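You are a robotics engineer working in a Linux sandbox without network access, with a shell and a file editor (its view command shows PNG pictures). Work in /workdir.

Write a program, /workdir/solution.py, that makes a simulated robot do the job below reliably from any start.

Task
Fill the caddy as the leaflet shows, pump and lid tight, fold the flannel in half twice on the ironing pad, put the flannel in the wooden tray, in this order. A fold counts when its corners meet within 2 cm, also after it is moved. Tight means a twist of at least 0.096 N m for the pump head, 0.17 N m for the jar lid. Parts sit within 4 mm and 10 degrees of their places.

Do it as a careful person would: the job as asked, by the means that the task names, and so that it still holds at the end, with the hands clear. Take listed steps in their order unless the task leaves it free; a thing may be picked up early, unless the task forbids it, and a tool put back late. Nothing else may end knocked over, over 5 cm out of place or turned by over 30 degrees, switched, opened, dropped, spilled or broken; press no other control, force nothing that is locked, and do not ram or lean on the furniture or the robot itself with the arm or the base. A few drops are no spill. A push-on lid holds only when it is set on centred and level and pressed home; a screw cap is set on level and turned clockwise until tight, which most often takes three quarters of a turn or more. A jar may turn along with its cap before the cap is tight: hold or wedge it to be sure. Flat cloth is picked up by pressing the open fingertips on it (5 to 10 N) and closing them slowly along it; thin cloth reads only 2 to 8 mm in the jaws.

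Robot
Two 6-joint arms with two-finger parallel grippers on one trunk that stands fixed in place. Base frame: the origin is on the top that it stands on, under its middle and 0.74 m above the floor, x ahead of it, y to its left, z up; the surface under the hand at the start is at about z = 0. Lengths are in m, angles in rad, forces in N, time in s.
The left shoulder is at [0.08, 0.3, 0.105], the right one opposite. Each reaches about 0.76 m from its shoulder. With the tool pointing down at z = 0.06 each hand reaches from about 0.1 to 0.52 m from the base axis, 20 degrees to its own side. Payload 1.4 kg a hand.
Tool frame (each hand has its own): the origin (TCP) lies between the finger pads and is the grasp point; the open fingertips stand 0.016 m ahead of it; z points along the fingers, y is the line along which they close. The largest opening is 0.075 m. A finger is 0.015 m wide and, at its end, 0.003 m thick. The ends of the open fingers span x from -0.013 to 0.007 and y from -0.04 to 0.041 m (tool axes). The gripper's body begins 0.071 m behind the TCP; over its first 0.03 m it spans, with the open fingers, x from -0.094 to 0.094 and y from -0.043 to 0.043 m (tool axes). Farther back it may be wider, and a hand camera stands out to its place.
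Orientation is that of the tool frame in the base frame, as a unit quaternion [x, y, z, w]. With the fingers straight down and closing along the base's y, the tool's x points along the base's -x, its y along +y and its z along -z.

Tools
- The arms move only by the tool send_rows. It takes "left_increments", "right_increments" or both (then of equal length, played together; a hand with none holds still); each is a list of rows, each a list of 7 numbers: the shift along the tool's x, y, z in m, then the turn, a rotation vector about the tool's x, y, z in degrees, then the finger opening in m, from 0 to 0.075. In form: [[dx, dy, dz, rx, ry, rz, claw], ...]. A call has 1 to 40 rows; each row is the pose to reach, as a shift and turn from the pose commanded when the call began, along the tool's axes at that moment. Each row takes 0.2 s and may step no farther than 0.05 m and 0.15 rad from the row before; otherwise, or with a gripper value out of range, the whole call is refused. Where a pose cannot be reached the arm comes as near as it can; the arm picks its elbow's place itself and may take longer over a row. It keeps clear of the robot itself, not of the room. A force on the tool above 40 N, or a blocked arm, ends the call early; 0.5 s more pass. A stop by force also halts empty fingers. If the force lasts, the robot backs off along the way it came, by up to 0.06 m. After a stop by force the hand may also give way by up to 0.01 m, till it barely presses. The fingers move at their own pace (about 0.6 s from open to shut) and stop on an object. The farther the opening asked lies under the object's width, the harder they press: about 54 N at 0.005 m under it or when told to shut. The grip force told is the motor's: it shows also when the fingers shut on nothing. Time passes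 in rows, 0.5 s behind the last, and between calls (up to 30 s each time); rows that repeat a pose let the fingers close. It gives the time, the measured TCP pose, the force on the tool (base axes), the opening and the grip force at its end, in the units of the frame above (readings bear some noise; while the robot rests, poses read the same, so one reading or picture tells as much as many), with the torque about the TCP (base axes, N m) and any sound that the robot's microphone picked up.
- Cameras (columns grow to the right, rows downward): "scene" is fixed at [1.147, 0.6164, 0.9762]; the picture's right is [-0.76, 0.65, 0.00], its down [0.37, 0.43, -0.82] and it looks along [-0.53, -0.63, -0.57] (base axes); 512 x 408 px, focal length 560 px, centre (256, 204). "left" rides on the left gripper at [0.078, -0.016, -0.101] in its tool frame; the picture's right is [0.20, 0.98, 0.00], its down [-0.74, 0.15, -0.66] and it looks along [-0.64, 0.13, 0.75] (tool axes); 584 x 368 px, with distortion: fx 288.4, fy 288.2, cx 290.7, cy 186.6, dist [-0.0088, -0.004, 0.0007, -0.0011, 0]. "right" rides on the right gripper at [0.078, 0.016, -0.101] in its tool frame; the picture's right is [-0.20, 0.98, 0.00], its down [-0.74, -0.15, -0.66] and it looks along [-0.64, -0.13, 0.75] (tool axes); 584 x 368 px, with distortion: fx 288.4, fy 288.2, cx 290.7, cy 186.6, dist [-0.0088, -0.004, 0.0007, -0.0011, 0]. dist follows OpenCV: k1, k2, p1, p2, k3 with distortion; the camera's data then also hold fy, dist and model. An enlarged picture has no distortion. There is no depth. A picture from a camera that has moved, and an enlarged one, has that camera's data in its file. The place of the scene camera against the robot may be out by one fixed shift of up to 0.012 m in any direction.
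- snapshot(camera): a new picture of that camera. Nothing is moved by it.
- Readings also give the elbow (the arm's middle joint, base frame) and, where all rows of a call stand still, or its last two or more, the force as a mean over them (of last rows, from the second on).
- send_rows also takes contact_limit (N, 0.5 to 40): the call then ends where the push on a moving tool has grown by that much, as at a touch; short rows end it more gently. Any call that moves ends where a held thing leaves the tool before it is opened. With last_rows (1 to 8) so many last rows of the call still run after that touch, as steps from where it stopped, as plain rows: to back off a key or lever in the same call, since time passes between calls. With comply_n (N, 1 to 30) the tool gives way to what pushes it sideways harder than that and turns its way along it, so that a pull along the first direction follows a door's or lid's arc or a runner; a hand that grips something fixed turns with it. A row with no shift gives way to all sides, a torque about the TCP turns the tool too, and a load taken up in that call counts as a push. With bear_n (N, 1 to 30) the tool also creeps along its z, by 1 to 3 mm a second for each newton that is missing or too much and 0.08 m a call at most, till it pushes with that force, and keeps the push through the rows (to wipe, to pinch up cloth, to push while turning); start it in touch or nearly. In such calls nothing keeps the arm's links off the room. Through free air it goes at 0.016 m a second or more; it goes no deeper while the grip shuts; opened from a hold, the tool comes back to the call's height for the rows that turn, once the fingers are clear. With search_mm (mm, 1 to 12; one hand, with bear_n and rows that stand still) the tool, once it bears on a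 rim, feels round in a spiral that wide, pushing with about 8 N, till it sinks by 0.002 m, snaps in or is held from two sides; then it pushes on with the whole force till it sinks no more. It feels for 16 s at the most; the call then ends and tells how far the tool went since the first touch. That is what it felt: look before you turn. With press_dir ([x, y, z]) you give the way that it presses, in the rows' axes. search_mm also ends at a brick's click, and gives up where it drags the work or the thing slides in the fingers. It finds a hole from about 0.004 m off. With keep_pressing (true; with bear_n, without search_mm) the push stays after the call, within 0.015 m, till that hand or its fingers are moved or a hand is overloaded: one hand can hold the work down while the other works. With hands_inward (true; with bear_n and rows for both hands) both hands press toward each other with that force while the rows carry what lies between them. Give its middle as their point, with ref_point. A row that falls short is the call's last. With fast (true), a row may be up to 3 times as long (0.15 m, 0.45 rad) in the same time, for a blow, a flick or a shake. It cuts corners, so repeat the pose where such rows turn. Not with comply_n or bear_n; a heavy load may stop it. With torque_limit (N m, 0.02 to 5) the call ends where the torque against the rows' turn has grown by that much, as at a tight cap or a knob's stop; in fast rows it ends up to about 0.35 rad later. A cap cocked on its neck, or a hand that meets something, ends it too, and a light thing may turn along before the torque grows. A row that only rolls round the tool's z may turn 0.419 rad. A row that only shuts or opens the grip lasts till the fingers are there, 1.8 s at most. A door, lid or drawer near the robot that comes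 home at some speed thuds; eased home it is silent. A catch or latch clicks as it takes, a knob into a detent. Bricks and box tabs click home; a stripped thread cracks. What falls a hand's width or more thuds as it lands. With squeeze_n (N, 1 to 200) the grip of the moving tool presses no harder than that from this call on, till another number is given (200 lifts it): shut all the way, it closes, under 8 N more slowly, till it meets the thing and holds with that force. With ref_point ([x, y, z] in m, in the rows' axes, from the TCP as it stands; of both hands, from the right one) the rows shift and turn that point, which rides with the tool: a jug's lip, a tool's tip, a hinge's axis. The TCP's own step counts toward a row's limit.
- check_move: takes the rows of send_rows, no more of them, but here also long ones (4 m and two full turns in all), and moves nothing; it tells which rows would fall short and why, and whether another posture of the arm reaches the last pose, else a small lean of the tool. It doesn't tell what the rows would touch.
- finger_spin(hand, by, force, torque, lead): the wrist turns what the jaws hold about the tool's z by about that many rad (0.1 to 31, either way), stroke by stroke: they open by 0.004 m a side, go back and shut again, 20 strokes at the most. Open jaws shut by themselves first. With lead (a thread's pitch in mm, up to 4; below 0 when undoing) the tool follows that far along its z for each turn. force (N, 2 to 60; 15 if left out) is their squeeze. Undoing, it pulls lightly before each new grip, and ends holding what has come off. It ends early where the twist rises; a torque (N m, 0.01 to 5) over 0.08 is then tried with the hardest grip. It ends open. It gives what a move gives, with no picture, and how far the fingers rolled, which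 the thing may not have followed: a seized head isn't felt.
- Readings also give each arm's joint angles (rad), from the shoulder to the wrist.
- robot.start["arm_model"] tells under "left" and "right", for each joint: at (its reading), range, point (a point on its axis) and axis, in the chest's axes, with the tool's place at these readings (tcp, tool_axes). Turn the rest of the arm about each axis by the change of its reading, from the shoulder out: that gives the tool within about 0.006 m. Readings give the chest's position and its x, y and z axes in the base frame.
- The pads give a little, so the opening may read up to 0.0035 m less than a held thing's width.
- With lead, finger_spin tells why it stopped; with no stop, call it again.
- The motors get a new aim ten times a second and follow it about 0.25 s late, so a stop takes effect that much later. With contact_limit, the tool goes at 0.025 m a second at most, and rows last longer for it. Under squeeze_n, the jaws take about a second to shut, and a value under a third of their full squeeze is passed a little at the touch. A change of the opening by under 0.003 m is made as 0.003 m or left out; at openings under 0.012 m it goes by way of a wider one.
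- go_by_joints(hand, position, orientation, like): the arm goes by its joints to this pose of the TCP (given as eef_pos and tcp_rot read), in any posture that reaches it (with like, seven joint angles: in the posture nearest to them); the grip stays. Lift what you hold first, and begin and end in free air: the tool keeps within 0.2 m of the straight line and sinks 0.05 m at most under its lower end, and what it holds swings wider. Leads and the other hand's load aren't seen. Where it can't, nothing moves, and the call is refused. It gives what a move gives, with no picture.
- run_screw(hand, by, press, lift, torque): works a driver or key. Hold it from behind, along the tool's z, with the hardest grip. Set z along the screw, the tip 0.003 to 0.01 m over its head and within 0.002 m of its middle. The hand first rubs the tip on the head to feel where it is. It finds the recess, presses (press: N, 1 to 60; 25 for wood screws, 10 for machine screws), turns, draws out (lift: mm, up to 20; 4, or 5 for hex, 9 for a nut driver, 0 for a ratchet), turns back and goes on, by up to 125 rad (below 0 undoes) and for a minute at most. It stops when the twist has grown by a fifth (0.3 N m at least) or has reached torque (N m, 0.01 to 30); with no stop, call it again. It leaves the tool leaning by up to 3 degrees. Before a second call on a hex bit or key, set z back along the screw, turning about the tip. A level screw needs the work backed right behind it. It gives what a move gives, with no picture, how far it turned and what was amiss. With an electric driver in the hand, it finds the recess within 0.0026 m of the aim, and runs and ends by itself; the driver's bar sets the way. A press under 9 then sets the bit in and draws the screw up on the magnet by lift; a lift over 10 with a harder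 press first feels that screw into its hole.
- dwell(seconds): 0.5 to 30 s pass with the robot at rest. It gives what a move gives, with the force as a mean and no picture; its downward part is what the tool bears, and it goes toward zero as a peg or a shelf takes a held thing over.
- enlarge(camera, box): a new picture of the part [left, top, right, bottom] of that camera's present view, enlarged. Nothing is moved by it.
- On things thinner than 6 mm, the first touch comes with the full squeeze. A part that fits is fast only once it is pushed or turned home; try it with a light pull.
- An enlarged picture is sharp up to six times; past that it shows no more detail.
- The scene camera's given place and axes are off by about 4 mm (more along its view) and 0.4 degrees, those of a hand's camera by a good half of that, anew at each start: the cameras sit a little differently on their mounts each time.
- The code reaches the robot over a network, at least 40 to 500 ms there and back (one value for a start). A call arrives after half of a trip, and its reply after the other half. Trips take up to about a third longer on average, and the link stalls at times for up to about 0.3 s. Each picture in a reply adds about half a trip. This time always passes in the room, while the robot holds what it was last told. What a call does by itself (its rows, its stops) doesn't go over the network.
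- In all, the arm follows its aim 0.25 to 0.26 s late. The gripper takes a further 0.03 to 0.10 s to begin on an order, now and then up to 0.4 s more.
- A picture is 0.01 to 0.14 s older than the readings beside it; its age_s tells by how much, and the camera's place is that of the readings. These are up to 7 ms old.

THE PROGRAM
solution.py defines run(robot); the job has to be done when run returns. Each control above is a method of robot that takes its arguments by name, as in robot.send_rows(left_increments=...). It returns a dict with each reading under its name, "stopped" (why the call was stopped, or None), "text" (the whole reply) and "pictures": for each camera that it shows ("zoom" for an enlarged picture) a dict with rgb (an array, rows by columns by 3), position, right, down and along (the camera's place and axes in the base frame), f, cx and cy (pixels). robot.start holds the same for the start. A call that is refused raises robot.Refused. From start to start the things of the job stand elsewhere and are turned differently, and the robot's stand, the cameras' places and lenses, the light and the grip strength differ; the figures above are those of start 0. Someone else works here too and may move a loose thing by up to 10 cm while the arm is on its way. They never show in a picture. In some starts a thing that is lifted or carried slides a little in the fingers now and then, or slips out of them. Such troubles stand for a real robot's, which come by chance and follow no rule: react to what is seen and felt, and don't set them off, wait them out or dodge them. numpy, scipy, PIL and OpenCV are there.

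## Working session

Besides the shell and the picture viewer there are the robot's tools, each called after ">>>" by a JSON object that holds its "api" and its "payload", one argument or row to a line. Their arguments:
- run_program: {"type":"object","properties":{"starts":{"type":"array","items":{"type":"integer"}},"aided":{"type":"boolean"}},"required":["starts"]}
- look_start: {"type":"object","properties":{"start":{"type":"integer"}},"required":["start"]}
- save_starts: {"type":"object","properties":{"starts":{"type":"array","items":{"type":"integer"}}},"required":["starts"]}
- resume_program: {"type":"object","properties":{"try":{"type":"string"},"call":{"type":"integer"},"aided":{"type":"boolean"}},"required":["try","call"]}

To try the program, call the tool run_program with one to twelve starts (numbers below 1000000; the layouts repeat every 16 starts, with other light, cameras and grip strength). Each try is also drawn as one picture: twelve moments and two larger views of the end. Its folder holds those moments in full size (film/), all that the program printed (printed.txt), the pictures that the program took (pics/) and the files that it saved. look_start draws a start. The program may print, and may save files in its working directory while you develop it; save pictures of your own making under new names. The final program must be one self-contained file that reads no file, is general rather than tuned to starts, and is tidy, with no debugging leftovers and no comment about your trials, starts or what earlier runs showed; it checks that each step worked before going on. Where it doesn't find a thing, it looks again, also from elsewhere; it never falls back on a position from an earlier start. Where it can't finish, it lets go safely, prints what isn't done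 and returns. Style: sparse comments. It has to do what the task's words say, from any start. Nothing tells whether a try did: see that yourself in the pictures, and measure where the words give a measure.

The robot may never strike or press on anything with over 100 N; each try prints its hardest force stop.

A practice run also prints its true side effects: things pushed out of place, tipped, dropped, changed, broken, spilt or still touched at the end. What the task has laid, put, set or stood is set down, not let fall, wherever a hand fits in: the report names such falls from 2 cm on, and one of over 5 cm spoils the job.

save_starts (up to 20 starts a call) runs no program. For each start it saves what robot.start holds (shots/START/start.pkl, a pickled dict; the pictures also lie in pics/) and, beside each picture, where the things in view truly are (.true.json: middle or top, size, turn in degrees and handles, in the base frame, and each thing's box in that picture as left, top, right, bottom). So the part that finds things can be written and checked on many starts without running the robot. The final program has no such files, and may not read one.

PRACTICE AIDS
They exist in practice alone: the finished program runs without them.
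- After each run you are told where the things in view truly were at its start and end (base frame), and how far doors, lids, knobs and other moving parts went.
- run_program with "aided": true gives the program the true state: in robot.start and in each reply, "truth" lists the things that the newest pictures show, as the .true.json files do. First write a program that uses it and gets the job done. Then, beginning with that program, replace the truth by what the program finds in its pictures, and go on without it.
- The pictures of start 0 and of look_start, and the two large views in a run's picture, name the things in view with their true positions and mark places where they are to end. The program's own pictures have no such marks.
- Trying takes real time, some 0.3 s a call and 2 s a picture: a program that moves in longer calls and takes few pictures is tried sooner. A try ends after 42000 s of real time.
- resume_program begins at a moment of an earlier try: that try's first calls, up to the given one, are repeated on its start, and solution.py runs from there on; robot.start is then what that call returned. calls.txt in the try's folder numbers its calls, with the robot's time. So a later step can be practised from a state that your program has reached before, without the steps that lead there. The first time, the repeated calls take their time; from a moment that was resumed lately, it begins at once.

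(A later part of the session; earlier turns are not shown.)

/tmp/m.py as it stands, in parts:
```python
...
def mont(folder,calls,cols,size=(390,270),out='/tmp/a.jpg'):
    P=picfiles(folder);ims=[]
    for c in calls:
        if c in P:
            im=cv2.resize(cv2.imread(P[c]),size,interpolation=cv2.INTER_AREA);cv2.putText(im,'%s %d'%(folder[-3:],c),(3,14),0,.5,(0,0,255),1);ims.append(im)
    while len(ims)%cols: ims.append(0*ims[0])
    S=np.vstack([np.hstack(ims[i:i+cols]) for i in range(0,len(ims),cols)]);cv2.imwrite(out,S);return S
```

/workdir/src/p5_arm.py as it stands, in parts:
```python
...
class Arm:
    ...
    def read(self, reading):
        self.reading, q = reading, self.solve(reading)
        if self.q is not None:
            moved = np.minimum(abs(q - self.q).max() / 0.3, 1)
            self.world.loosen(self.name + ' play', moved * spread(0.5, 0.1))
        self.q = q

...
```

View /workdir/runs/052_start304/film.png

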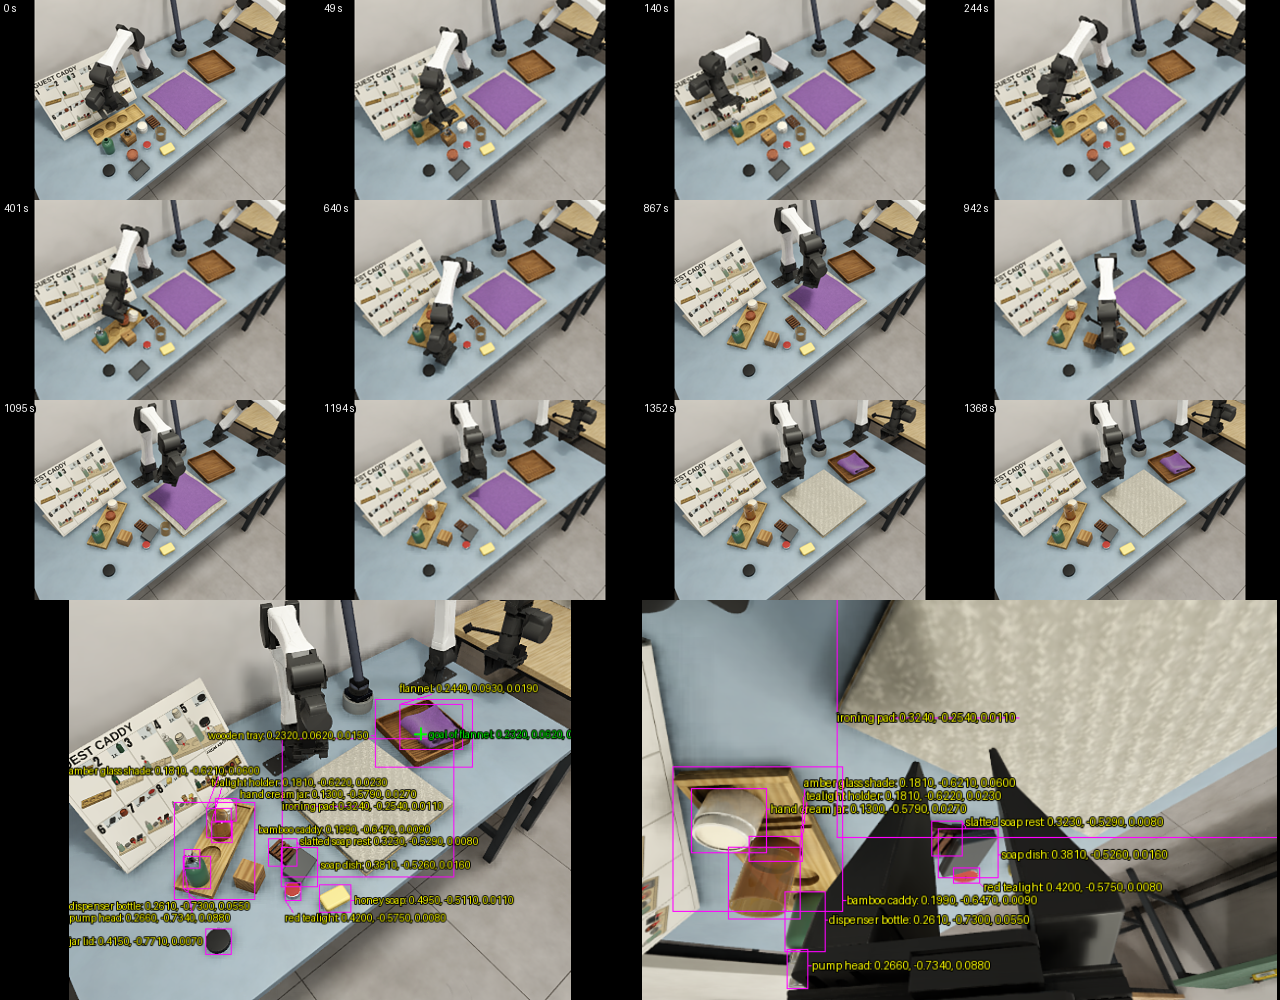

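```bash
cd /workdir; awk '$2>235 && $2<420' runs/052_start304/calls.txt | cut -c1-100 | awk '{printf "%s | ", $0} END{print ""}'; cat /tmp/m.py; ls runs/052_start304/pics | wc -l; ls runs/052_start304/pics | sed -n '100,110p'; cat runs/052_start304/printed.txt | head -30
```

```text
147 235.6 s send_rows | 148 236.8 s send_rows | 149 236.9 s enlarge | 150 237.0 s snapshot | 151 237.5 s enlarge | 152 237.6 s snapshot | 153 241.2 s send_rows | 154 241.2 s enlarge | 155 241.3 s snapshot | 156 243.5 s send_rows | 157 243.6 s enlarge | 158 243.7 s snapshot | 159 245.8 s send_rows | 160 247.1 s send_rows | 161 252.7 s send_rows | 162 253.7 s send_rows | 163 255.5 s send_rows | 164 256.7 s send_rows | 165 258.3 s send_rows | 166 259.5 s send_rows | 167 259.6 s enlarge | 168 259.7 s snapshot | 169 260.1 s enlarge | 170 260.3 s snapshot | 171 266.5 s send_rows | 172 266.5 s enlarge | 173 266.7 s snapshot | 174 269.0 s send_rows | 175 269.1 s enlarge | 176 269.2 s snapshot | 177 271.4 s send_rows | 178 272.8 s send_rows | 179 280.8 s send_rows | 180 282.4 s send_rows | 181 283.6 s send_rows | 182 285.5 s send_rows | 183 286.7 s send_rows | 184 286.8 s enlarge | 185 286.9 s snapshot | 186 287.4 s enlarge | 187 287.5 s snapshot | 188 291.4 s send_rows | 189 291.5 s enlarge | 190 291.6 s snapshot | 191 293.9 s send_rows | 192 293.9 s enlarge | 193 294.1 s snapshot | 194 296.1 s send_rows | 195 297.9 s send_rows | 196 299.3 s send_rows | 197 304.3 s send_rows | 198 306.0 s send_rows | 199 307.2 s send_rows | 200 309.0 s send_rows | 201 310.2 s send_rows | 202 310.2 s enlarge | 203 310.4 s snapshot | 204 315.3 s enlarge | 205 315.4 s snapshot | 206 318.1 s send_rows | 207 318.1 s enlarge | 208 318.3 s snapshot | 209 320.5 s send_rows | 210 320.6 s enlarge | 211 320.7 s snapshot | 212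 323.9 s send_rows | 213 325.5 s send_rows | 214 328.9 s send_rows | 215 330.5 s send_rows | 216 331.7 s send_rows | 217 333.5 s send_rows | 218 334.7 s send_rows | 219 334.8 s enlarge | 220 334.9 s snapshot | 221 340.5 s enlarge | 222 340.7 s snapshot | 223 343.9 s send_rows | 224 344.0 s enlarge | 225 344.1 s snapshot | 226 346.4 s send_rows | 227 346.5 s enlarge | 228 346.6 s snapshot | 229 348.8 s send_rows | 230 350.5 s send_rows | 231 351.8 s send_rows | 232 355.4 s send_rows | 233 356.8 s send_rows | 234 358.4 s send_rows | 235 359.6 s send_rows | 236 359.7 s enlarge | 237 359.8 s snapshot | 238 363.2 s send_rows | 239 363.3 s enlarge | 240 363.4 s snapshot | 241 363.9 s snapshot | 242 368.8 s send_rows | 243 368.9 s enlarge | 244 369.0 s snapshot | 245 369.6 s snapshot | 246 374.2 s send_rows | 247 374.2 s enlarge | 248 374.4 s snapshot | 249 374.9 s snapshot | 250 379.7 s send_rows | 251 379.8 s enlarge | 252 379.9 s snapshot | 253 380.4 s snapshot | 254 384.7 s send_rows | 255 384.8 s enlarge | 256 384.9 s snapshot | 257 387.1 s send_rows | 258 387.2 s enlarge | 259 387.3 s snapshot | 260 389.4 s send_rows | 261 391.0 s send_rows | 262 392.1 s send_rows | 263 400.6 s send_rows | 264 400.6 s enlarge | 265 400.8 s snapshot | 266 404.0 s send_rows | 267 404.1 s enlarge | 268 404.2 s snapshot | 269 406.7 s send_rows | 270 408.5 s send_rows | 271 410.2 s send_rows | 272 410.3 s enlarge | 273 410.4 s snapshot | 274 413.6 s send_rows | 275 415.2 s send_rows | 276 415.3 s enlarge | 277 415.4 s snapshot | 
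import sys,glob,cv2,numpy as np
def picfiles(folder):
    calls=[int(l.split()[0]) for l in open(folder+'/calls.txt') if l.split()[-1] in('enlarge','snapshot')]
    files=sorted([f for f in glob.glob(folder+'/pics/*.png') if '/000_' not in f],key=lambda f:int(f.split('/')[-1].split('_')[0]))
    return dict(zip(calls[::-1],files[::-1]))
def mont(folder,calls,cols,size=(390,270),out='/tmp/a.jpg'):
    P=picfiles(folder);ims=[]
    for c in calls:
        if c in P:
            im=cv2.resize(cv2.imread(P[c]),size,interpolation=cv2.INTER_AREA);cv2.putText(im,'%s %d'%(folder[-3:],c),(3,14),0,.5,(0,0,255),1);ims.append(im)
    while len(ims)%cols: ims.append(0*ims[0])
    S=np.vstack([np.hstack(ims[i:i+cols]) for i in range(0,len(ims),cols)]);cv2.imwrite(out,S);return S
738
115_right.png
123_zoom.json
123_zoom.png
124_right.json
124_right.png
127_zoom.json
127_zoom.png
128_right.json
128_right.png
130_zoom.json
130_zoom.png
Not done: the jar (not found: jar).
Not done: the lid (its base is missing).
Not done: the dish (the right hand finds no clear way).
Not done: the rest (its base is missing).
Not done: the tealight (not found: holder, jar).
Not done: the soap (its base is missing).
```

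```bash
cd /workdir; python -c "
import cv2,numpy as np
a=cv2.imread('runs/052_start303/pics/000_scene.png');b=cv2.imread('runs/052_start303/pics/001_zoom.png');c=cv2.imread('runs/052_start303/pics/000_right.png')
cv2.imwrite('/tmp/a.jpg',np.hstack([cv2.resize(x,(int(x.shape[1]*408/x.shape[0]),408)) for x in(a,b,c)]))"
```

```text
(no output)
```

View /tmp/a.jpg

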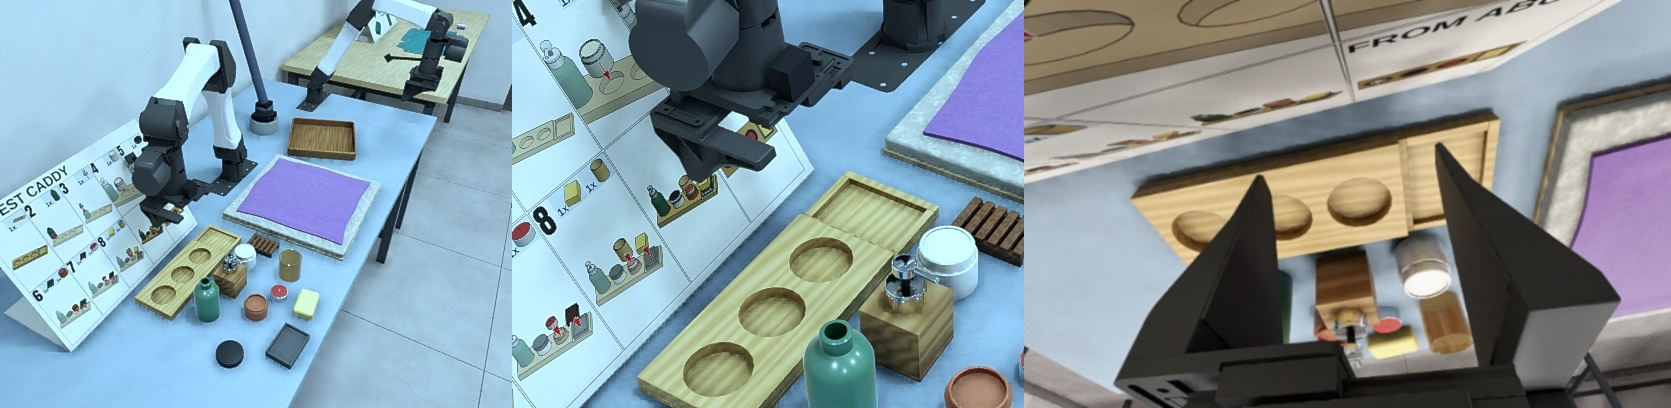

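```bash
cd /workdir; cat src/p3_view.py src/p4_map.py; grep -n "colour\|COLOUR\|tint" src/p2_shapes.py | head -40; ls shots | wc -l; ls dev
```

```text
# ---------------------------------------------------------------- pictures

def lens_pose(picture):
    axes = np.c_[picture['right'], picture['down'], picture['along']]
    return frame(Rotation.from_matrix(axes), picture['position'])


class View:
    """One picture; its pose T is set by the map."""

    def __init__(self, picture, camera):
        self.camera, self.rgb, self.T = camera, picture['rgb'], lens_pose(picture)
        self.f = np.array([picture['f'], picture.get('fy', picture['f'])])
        self.centre = np.array([picture['cx'], picture['cy']]) - 0.5
        self.dist = np.array(picture.get('dist', np.zeros(5)), float)
        self.image = cv2.GaussianBlur(np.log(self.rgb.astype(np.float32) + 40), (0, 0), 0.7)
        self.size = np.array(self.rgb.shape[1::-1])
        self.mask = self.covered = np.zeros(self.rgb.shape[:2], bool)
        self.ridges, self.tint = {}, np.zeros(3)

    @cached_property
    def purple(self):
        return np.minimum(self.image[..., 0], self.image[..., 2]) - self.image[..., 1]

    @cached_property
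    def cloth(self):
        """The pixels on and next to the flannel."""
        patch = cv2.morphologyEx((self.purple > 0.07).astype(np.uint8), cv2.MORPH_OPEN, np.ones((3, 3)))
        return cv2.dilate(patch, np.ones((7, 7))) > 0

    def pixels(self, P):
        """Pixels of points in the camera's own frame."""
        x = P[..., :2] / np.maximum(P[..., 2:], 1e-3)
        if self.dist.any():
            k1, k2, p1, p2 = self.dist[:4]
            u, v = x[..., :1], x[..., 1:]
            r = np.minimum(u * u + v * v, 3)
            skew = np.concatenate([2 * p1 * u * v + p2 * (r + 2 * u * u), p1 * (r + 2 * v * v) + 2 * p2 * u * v], -1)
            x = x * (1 + k1 * r + k2 * r * r) + skew * (r < 3)
        return x * self.f + self.centre

    def project(self, P):
        return self.pixels(carry(inv(self.T), P))

    def shows(self, uv):
        return ((uv > 3) & (uv < self.size - 4)).all(-1) & ~self.look_up(self.mask, uv)

    def look_up(self, layer, uv):
        u, v = np.moveaxis(np.clip(np.round(uv), 0, self.size - 1).astype(int), -1, 0)
        return layer[v, u]

    def cover(self, pieces, margin):
        """The pixels that convex pieces, grown by a margin, take up."""
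        covered = np.zeros(self.mask.shape, np.uint8)
        for corners in pieces:
            P = carry(inv(self.T), corners)
            if P[:, 2].min() > 0.02:
                hull = cv2.convexHull(np.round(self.pixels(P)).astype(np.int32))
                cv2.fillConvexPoly(covered, hull, 1)
                cv2.polylines(covered, [hull], True, 1, max(1, int(3 + 2 * margin * self.f[0] / P[:, 2].max())))
        return covered > 0

    def find_edges(self, uv, normal, span):
        """Offset along each normal to the likeliest edge within span pixels, and its strength."""
        offsets = np.arange(-2 * span - 2, 2 * span + 3) / 2
        across = uv[:, None] + normal[:, None] * offsets[:, None]
        along = normal[:, None, ::-1] * [1.2, -1.2]
        profile = sum(cv2.remap(self.image, (across + k * along).astype(np.float32), None, cv2.INTER_LINEAR,
                                borderMode=cv2.BORDER_REPLICATE) for k in (-1, 0, 1)) / 3
        slope = norm(profile[:, 2:] - profile[:, :-2], axis=-1)
        left, middle, right, offsets = slope[:, :-2], slope[:, 1:-1], slope[:, 2:], offsets[2:-2]
        merit = (middle >= left) * (middle > right) * np.sqrt(middle) * np.exp(-(offsets / span) ** 2)
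        best = np.arange(len(uv)), merit.argmax(1)
        a, b, c = left[best], middle[best], right[best]
        offset = offsets[best[1]] + np.clip(0.25 * (a - c) / np.minimum(a - 2 * b + c, -1e-6), -0.5, 0.5)
        return offset, (merit[best] > 0) * np.clip((b - 0.015) / 0.06, 0, 1)

    def ridge(self, blur):
        """Per pixel and direction: how much there is an edge near it that runs that way."""
        if blur not in self.ridges:
            gx, gy = (cv2.Sobel(self.image, -1, *order) / 8 for order in ((1, 0), (0, 1)))
            slopes = np.stack([norm(gy * np.cos(a) - gx * np.sin(a), axis=2) for a in np.arange(8) * np.pi / 8], -1)
            sharp = np.clip(slopes - np.roll(slopes, 4, -1), 0, None).astype(np.float32)
            sharp = cv2.dilate(sharp / (sharp + 0.03), np.ones((2 * blur - 1,) * 2, np.uint8))
            self.ridges[blur] = cv2.GaussianBlur(sharp, (0, 0), 0.8 * blur)
        return self.ridges[blur]

    def likeness(self, colour, uv):
        gap = self.look_up(self.image, uv) - colour - self.tint
        light = gap.mean(-1, keepdims=True)
        return np.exp(-0.5 * ((light[..., 0] / 0.35) ** 2 + (norm(gap - light, axis=-1) / 0.13) ** 2))

    def average(self, values, uv, weights):
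        shown = weights * self.shows(uv)
        return (values * shown).sum(-1) / (0.6 * shown.sum(-1) + 0.4 * weights.sum(-1) + 1e-9)

    def colour_evidence(self, shape, T):
        """Whether the shape's colour shows at each of the poses T (in the camera's frame), and not all round it."""
        uv = self.pixels(carry(T, shape.patches))
        angles = np.arange(10) * np.pi / 5
        halo = self.pixels(carry(T, shape.middle[None]) + 1.1 * shape.size * np.c_[np.cos(angles), np.sin(angles), 0 * angles])
        inside = self.average(2 * self.likeness(shape.colour, uv) - 0.6, uv, np.ones(uv.shape[:-1]))
        return inside - 0.7 * (self.shows(halo) * self.likeness(shape.colour, halo)).mean(-1)

    def edge_evidence(self, shape, T, blur, index):
        eyes = place_of(inv(T))
        P, facing = shape.outline(eyes, index), shape.facing(eyes)[:, index]
        uv = self.pixels(carry(T, P))
        run = self.pixels(carry(T, P + shape.tangents[index] * MM)) - uv
        way = np.round(np.arctan2(run[..., 1], run[..., 0]) * 8 / np.pi).astype(int) % 8
        edge = np.take_along_axis(self.look_up(self.ridge(blur), uv), way[..., None], -1)[..., 0]
        return self.average(2 * edge - 0.6, uv, facing)


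def anneal(rate, guesses, step, blurs=(4, 4, 3, 3, 2, 2, 1, 1, 1)):
    """Random search for the best guess, on ever sharper edges and in ever smaller steps."""
    for i, blur in enumerate(blurs):
        best = guesses[np.argsort(-rate(guesses, blur))[:int(8 + 90 * 0.55 ** i)]]
        guesses = np.vstack([best, step(best[np.arange(300) % len(best)], 0.7 ** i)])
    merit = rate(guesses, blurs[-1])
    return guesses[merit.argmax()], merit.max()


# ---------------------------------------------------------------- the map

ON_TABLE = spread((15, 15, 0.03), (0.02, 0.02, 6))
FAR = 0.03


def within(P, corners, margin):
    return ((P > corners.min(0) - margin) & (P < corners.max(0) + margin)).all(-1)


class Map:
    """Poses of things and cameras and the errors of the arms, with one covariance for all."""

    def __init__(self):
        self.value, self.slot, self.parent, self.arms = {}, {}, {}, {}
        self.cov = np.zeros((0, 0))
        self.things = []

    def set(self, name, value, cov, parent=None):
        if name not in self.slot:
            self.slot[name] = slice(len(self.cov), len(self.cov) + 6)
            self.cov = np.pad(self.cov, (0, 6))
        at = self.slot[name]
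        self.cov[at, :] = self.cov[:, at] = 0
        self.cov[at, at] = cov
        self.value[name], self.parent[name] = value, parent
        if name in SHAPES and name not in self.things:
            self.things.append(name)

    def forget(self, name):
        self.things = [other for other in self.things if name not in (other, self.parent[other])]

    def put(self, name, T, cov, parent=None):
        self.set(name, inv(self[parent]) @ T if parent else T, cov, parent)

    def loosen(self, name, cov):
        self.cov[self.slot[name], self.slot[name]] += cov

    def state(self):
        return dict(self.value), self.cov.copy()

    def restore(self, state):
        self.value, self.cov = dict(state[0]), state[1].copy()

    def locate(self, name):
        """The pose in the room, and how it moves with the unknowns."""
        if name is None:
            return np.eye(4), np.zeros((6, len(self.cov)))
        if name in self.arms:
            return self.arms[name].locate()
        T, J = self.locate(self.parent[name])
        T = T @ self.value[name]
        J[:, self.slot[name]] += adjoint(T)
        return T, J

    def __getitem__(self, name):
        return self.locate(name)[0]

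    def doubt(self, name):
        """Covariance of a pose in its own axes."""
        T, J = self.locate(name)
        J = adjoint(inv(T)) @ J
        return J @ self.cov @ J.T

    def distance(self, P, allow, mover=None):
        """How far the points are from the table, the things and the rest of the robot, up to FAR, plus allowances."""
        flat = P.reshape(-1, 3)
        post = np.hypot(flat[:, 0], flat[:, 1]) - np.interp(flat[:, 2], (0.03, 0.08), (0.055, 0.025))
        d = np.minimum(np.minimum(flat[:, 2], post), FAR)
        layers = {}
        for name in self.things:
            if allow.get(name, 0) < 1 and self.parent[name] not in self.arms:
                T, shape = self[name], SHAPES[name]
                corners = carry(T, shape.points)
                low, high = corners.min(0) - FAR - abs(shape.radii).max(), corners.max(0) + FAR + abs(shape.radii).max()
                layer = int(high[2] / 0.05) + 1
                if layer not in layers:
                    index = np.flatnonzero(flat[:, 2] < 0.05 * layer)
                    layers[layer] = index, flat[index, 0], flat[index, 1]
                index, x, y = layers[layer]
                near = index[(x > low[0]) & (x < high[0]) & (y > low[1]) & (y < high[1])]
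                d[near] = np.minimum(d[near], shape.distance(carry(inv(T), flat[near]), name == 'tray') + allow.get(name, 0))
        for pieces in (arm.pieces() for arm in self.arms.values() if mover not in (None, arm)):
            index = np.flatnonzero(within(flat, np.vstack(pieces), 2 * FAR))
            for piece in pieces * bool(len(index)):
                near = index[within(flat[index], piece, 2 * FAR)]
                d[near] = np.minimum(d[near], convex(piece)(flat[near]) - 12 * MM)
        return d.reshape(P.shape[:-1])

    def aim(self, view):
        """Gives the view its pose and tint; masks the arms, and the flannel once it has no known shape."""
        view.T, view.covered = self[view.camera], False
        for arm in self.arms.values():
            own = view.camera == arm.lens
            doubt = 2 * self.cov[self.slot[arm.lens]][2].max() ** 0.5 if own else 0.8 * np.trace(self.doubt(arm.name)[:3, :3]) ** 0.5
            view.covered = view.covered | view.cover(arm.pieces(own), 2 * MM + doubt)
        view.mask = view.covered | view.cloth & ('flannel' not in self.things)
        tints = [np.zeros((8, 3))]
        for name in self.things:
            uv = view.project(carry(self[name], SHAPES[name].patches))
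            tints.append(view.look_up(view.image, uv[view.shows(uv)]) - SHAPES[name].colour)
        view.tint = np.median(np.vstack(tints), 0)

    def in_sight(self, view):
        """Per thing, the edge points that nothing hides."""
        poses = {name: self[name] for name in self.things}
        eye, seen = place_of(view.T), {}
        for name, T in poses.items():
            P = carry(T, SHAPES[name].outline(place_of(inv(T) @ view.T)))
            index = np.flatnonzero(view.shows(view.project(P)))
            for other, To in poses.items():
                if len(index):
                    back = inv(To)
                    index = index[~SHAPES[other].hides(carry(back, P[index]), carry(back, eye[None])[0])]
            if len(index) >= 6:
                seen[name] = index
        return seen

    def models(self, view):
        for name, index in view.seen.items():
            yield (name, SHAPES[name], index) + self.locate(name)
        for arm in self.arms.values():
            if view.camera == arm.lens and not arm.gripping and arm.width > 0.045:
                J = arm.locate()[1]
                for T in arm.fingers(self[arm.name], arm.width):
                    yield 'fingers', FINGER_EDGES, slice(None), T, J

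    def fit(self, views, delta=None):
        """Iterated Kalman update on the edges in the views; notes in each how well the things match."""
        prior, information = dict(self.value), inv(self.cov)
        delta = np.zeros(len(self.cov)) if delta is None else delta
        for step, width in enumerate((1, 1, 0.7, 0.5, 0.3, 0.15, 0, 0, None)):
            for name, value in prior.items():
                change = delta[self.slot[name]]
                self.value[name] = value + change if value.ndim == 1 else value @ small(change)
            if width is None:
                break
            H, b = information.copy(), -information @ delta
            for view in views:
                if step in (0, 4):
                    self.aim(view)
                    view.seen = self.in_sight(view)
                view.T, lens = self.locate(view.camera)
                view.match = {}
                for name, shape, index, T, J in self.models(view):
                    P = carry(T, shape.outline(place_of(inv(T) @ view.T), index))
                    probes = np.stack([0 * P + X, 0 * P + Y, 0 * P + Z, shape.tangents[index] @ T[:3, :3].T])
                    uv = view.project(P)
                    slopes = (view.project(P + 1e-5 * probes) - uv) / 1e-5
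                    normal = unit(slopes[3])[:, ::-1] * [-1, 1]
                    G = (slopes[:3] * normal).sum(-1).T
                    A, J = np.c_[G, np.cross(P, G)], J - lens
                    unsure = np.sqrt(((A @ (J @ self.cov @ J.T)) * A).sum(1).mean())
                    span = int(2.5 + width * min(2 + 2.5 * unsure, 7))
                    offset, strength = view.find_edges(uv, normal, span)
                    noise = np.hypot(0.6, shape.rough * norm(G, axis=1))
                    weight = strength / (1 + (2.5 * offset / (noise * span)) ** 2) ** 1.5 / (2 * noise) ** 2
                    H += J.T @ ((A.T * weight) @ A) @ J
                    b += J.T @ (A.T @ (weight * offset))
                    view.match[name] = (abs(offset) < 1.5 * noise) * np.minimum(2 * strength, 1)
            delta = delta + np.linalg.solve(H, b)
        self.cov = inv(H)
        self.cov = (self.cov + self.cov.T) / 2
        for view in views:
            view.T = self[view.camera]

    def align(self, view):
        """A first guess for fit, when the camera's pose is too uncertain for it."""
        self.aim(view)
        T, J = self.locate(view.camera)
        J = adjoint(inv(T)) @ J
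        cov = J @ self.cov @ J.T + spread(0.5, 0.1)
        sure = inv(cov)
        seen = {name: index[::max(2, len(index) // 60)] for name, index in self.in_sight(view).items()
                if self.parent[name] not in self.arms and name != 'leaflet'}
        if not seen:
            return None
        P = np.vstack([carry(inv(T) @ self[name], SHAPES[name].points[index]) for name, index in seen.items()])
        flow = ((view.pixels(carry(small(1e-5 * np.eye(6)), P)) - view.pixels(P)) / 1e-5).reshape(6, -1)

        def rate(twists, blur):
            back, merit = inv(T @ small(twists)), -0.004 * (twists @ sure * twists).sum(1)
            for name, index in seen.items():
                at = back @ self[name]
                merit += len(index) / len(P) * (view.edge_evidence(SHAPES[name], at, blur, index)
                                                + 0.1 * blur * view.colour_evidence(SHAPES[name], at))
            return merit

        def step(twists, scale):
            stride = inv(4 * sure + flow @ flow.T / len(P) / (4 * scale) ** 2)
            return twists + RANDOM.multivariate_normal(np.zeros(6), stride, len(twists))

        guesses = RANDOM.multivariate_normal(np.zeros(6), 1.5 * cov, 2500)
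        return self.cov @ J.T @ sure @ anneal(rate, guesses, step, (6, 5, 4, 3, 3, 2, 2, 1))[0]

    def overlap(self, name, T):
        """Whether the thing, at each of the poses, would be inside another one."""
        P = carry(T, SHAPES[name].patches[::2] * (1, 1, 1 if name == 'flannel' else 0.3))
        inside = np.zeros(len(T), bool)
        for other in self.things:
            To, shape = self[other], SHAPES[other]
            if name not in (other, self.parent[other]) and {name, other} != {'caddy', 'leaflet'}:
                near = norm(place_of(T) - place_of(To), axis=1) < 1.5 * (shape.size + SHAPES[name].size)
                inside[near] |= (shape.distance(carry(inv(To), P[near]), False) < -MM).any(-1)
        return inside

    def search(self, name, views, guesses, scatter, index=None):
        """The pose near the guesses at which the views show the thing best, and its merit."""
        shape = SHAPES[name]
        index = slice(None, None, max(1, len(shape.points) // 100)) if index is None else index
        scatter = np.array(scatter) * ([1] * 5 + [shape.period > 0])
        quarters = shape.period > 0 and name not in ('flannel', 'leaflet')

        for view in views:
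            self.aim(view)
            view.mask = view.covered | view.cloth & (name != 'flannel')
            view.mask |= view.cover([carry(self[other], SHAPES[other].outline(place_of(inv(self[other]) @ view.T)))
                                     for other in self.things if SHAPES[other].size < 0.1
                                     and other not in (name, self.parent.get(name)) and self.parent[other] != name], -MM)

        def colour(T, cap):
            return sum(np.minimum(view.colour_evidence(shape, inv(view.T) @ T), cap) for view in views)

        def rate(T, blur):
            edges = sum(view.edge_evidence(shape, inv(view.T) @ T, blur, index) for view in views)
            return edges + colour(T, 0.12 * blur + 0.1) - 2 * (T[:, 2, 3] < MM) * self.overlap(name, T)

        def step(T, scale):
            twists = RANDOM.normal(size=(len(T), 6)) * scatter * scale * RANDOM.uniform(0.2, 1, (len(T), 1))
            twists[::7, 5] += (scale > 0.3) * quarters * RANDOM.integers(4, size=len(T[::7])) * np.pi / 2
            return T @ small(twists)

        guesses = guesses[np.argsort(-colour(guesses, 1))[:3000]]
        return anneal(rate, guesses[np.argsort(self.overlap(name, guesses), kind='stable')[:900]], step)

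    def search_table(self, name, views, about, reach, swing=np.pi):
        """The same for a thing that stands on the table, within reach of a pose."""
        shape = SHAPES[name]
        twists = RANDOM.uniform(-1, 1, (15000, 6)) * [reach, reach, 0, 0, 0, swing * (shape.period > 0)]
        step = 5 * MM + 0.1 * shape.size
        about = shift(place_of(about) * [1, 1, 0]) @ turn(Z, yaw_of(about))
        return self.search(name, views, about @ small(twists), (step, step, 0, 0, 0, step / shape.size))


82:    """A thing's solid, its edges, its colour and the turn after which it looks the same."""
84:    def __init__(self, edges, solids=(), holes=(), colour=(0, 0, 0), patches=None, period=0, rough=0.2):
91:        self.colour = np.log(np.array(colour) + 40.0)
16
a.png
all_right.png
all_scene.png
b.png
base0.py
c.png
c1.py
c10.py
c11.py
c2.py
c3.py
c4.py
c5.py
c6.py
c7.py
c8.py
c9.py
cam3.npy
ck.py
d1.py
devutil.py
e1.py
e2.py
e3.py
e4.py
e5.py
ed.py
fit_0.pkl
fit_2.pkl
fit_3.pkl
fit_8.pkl
fit_9.pkl
g2.py
g3.py
g4.py
grid.py
h1.py
h10.py
h11.py
h12.py
h2.py
h3.py
h4.py
h5.py
h6.py
h7.py
h8.py
h9.py
k1.py
k2.py
k3.py
kin.py
last.sh
lib.py
m1.py
m2.py
m3.py
m4.py
m5.py
m6.py
m7.py
m8.py
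meas.py
mk.sh
o1.txt
o2.txt
plot.py
r1.py
r2.py
res.sh
s.jpg
sh.py
sheet.py
shim.py
sim.py
sim2.py
sub.py
t.png
t1.py
t2.py
t3.py
t4.py
t5.py
t6.py
t7.py
t8.py
t9.py
tidy_048.py
tidy_052.py
v.png
v1.png
vis0.py
x1.py
x2.py
x3.py
x4.py
x5.py
x6.py
x7.py
x8.py
x9.py
xa.py
xb.py
xc.py
xd.py
xe.py
xf.py
xg.py
xh.py
xi.py
xj.py
xk.py
xl.py
xm.py
xr.py
```

```bash
cd /workdir; python -c "
exec(open('/tmp/m.py').read())
mont('runs/052_start304',[157,158,167,168,175,176,184,185,192,193,202,203,210,211,219,220,227,228,236,237],4)"
```

```text
(no output)
```

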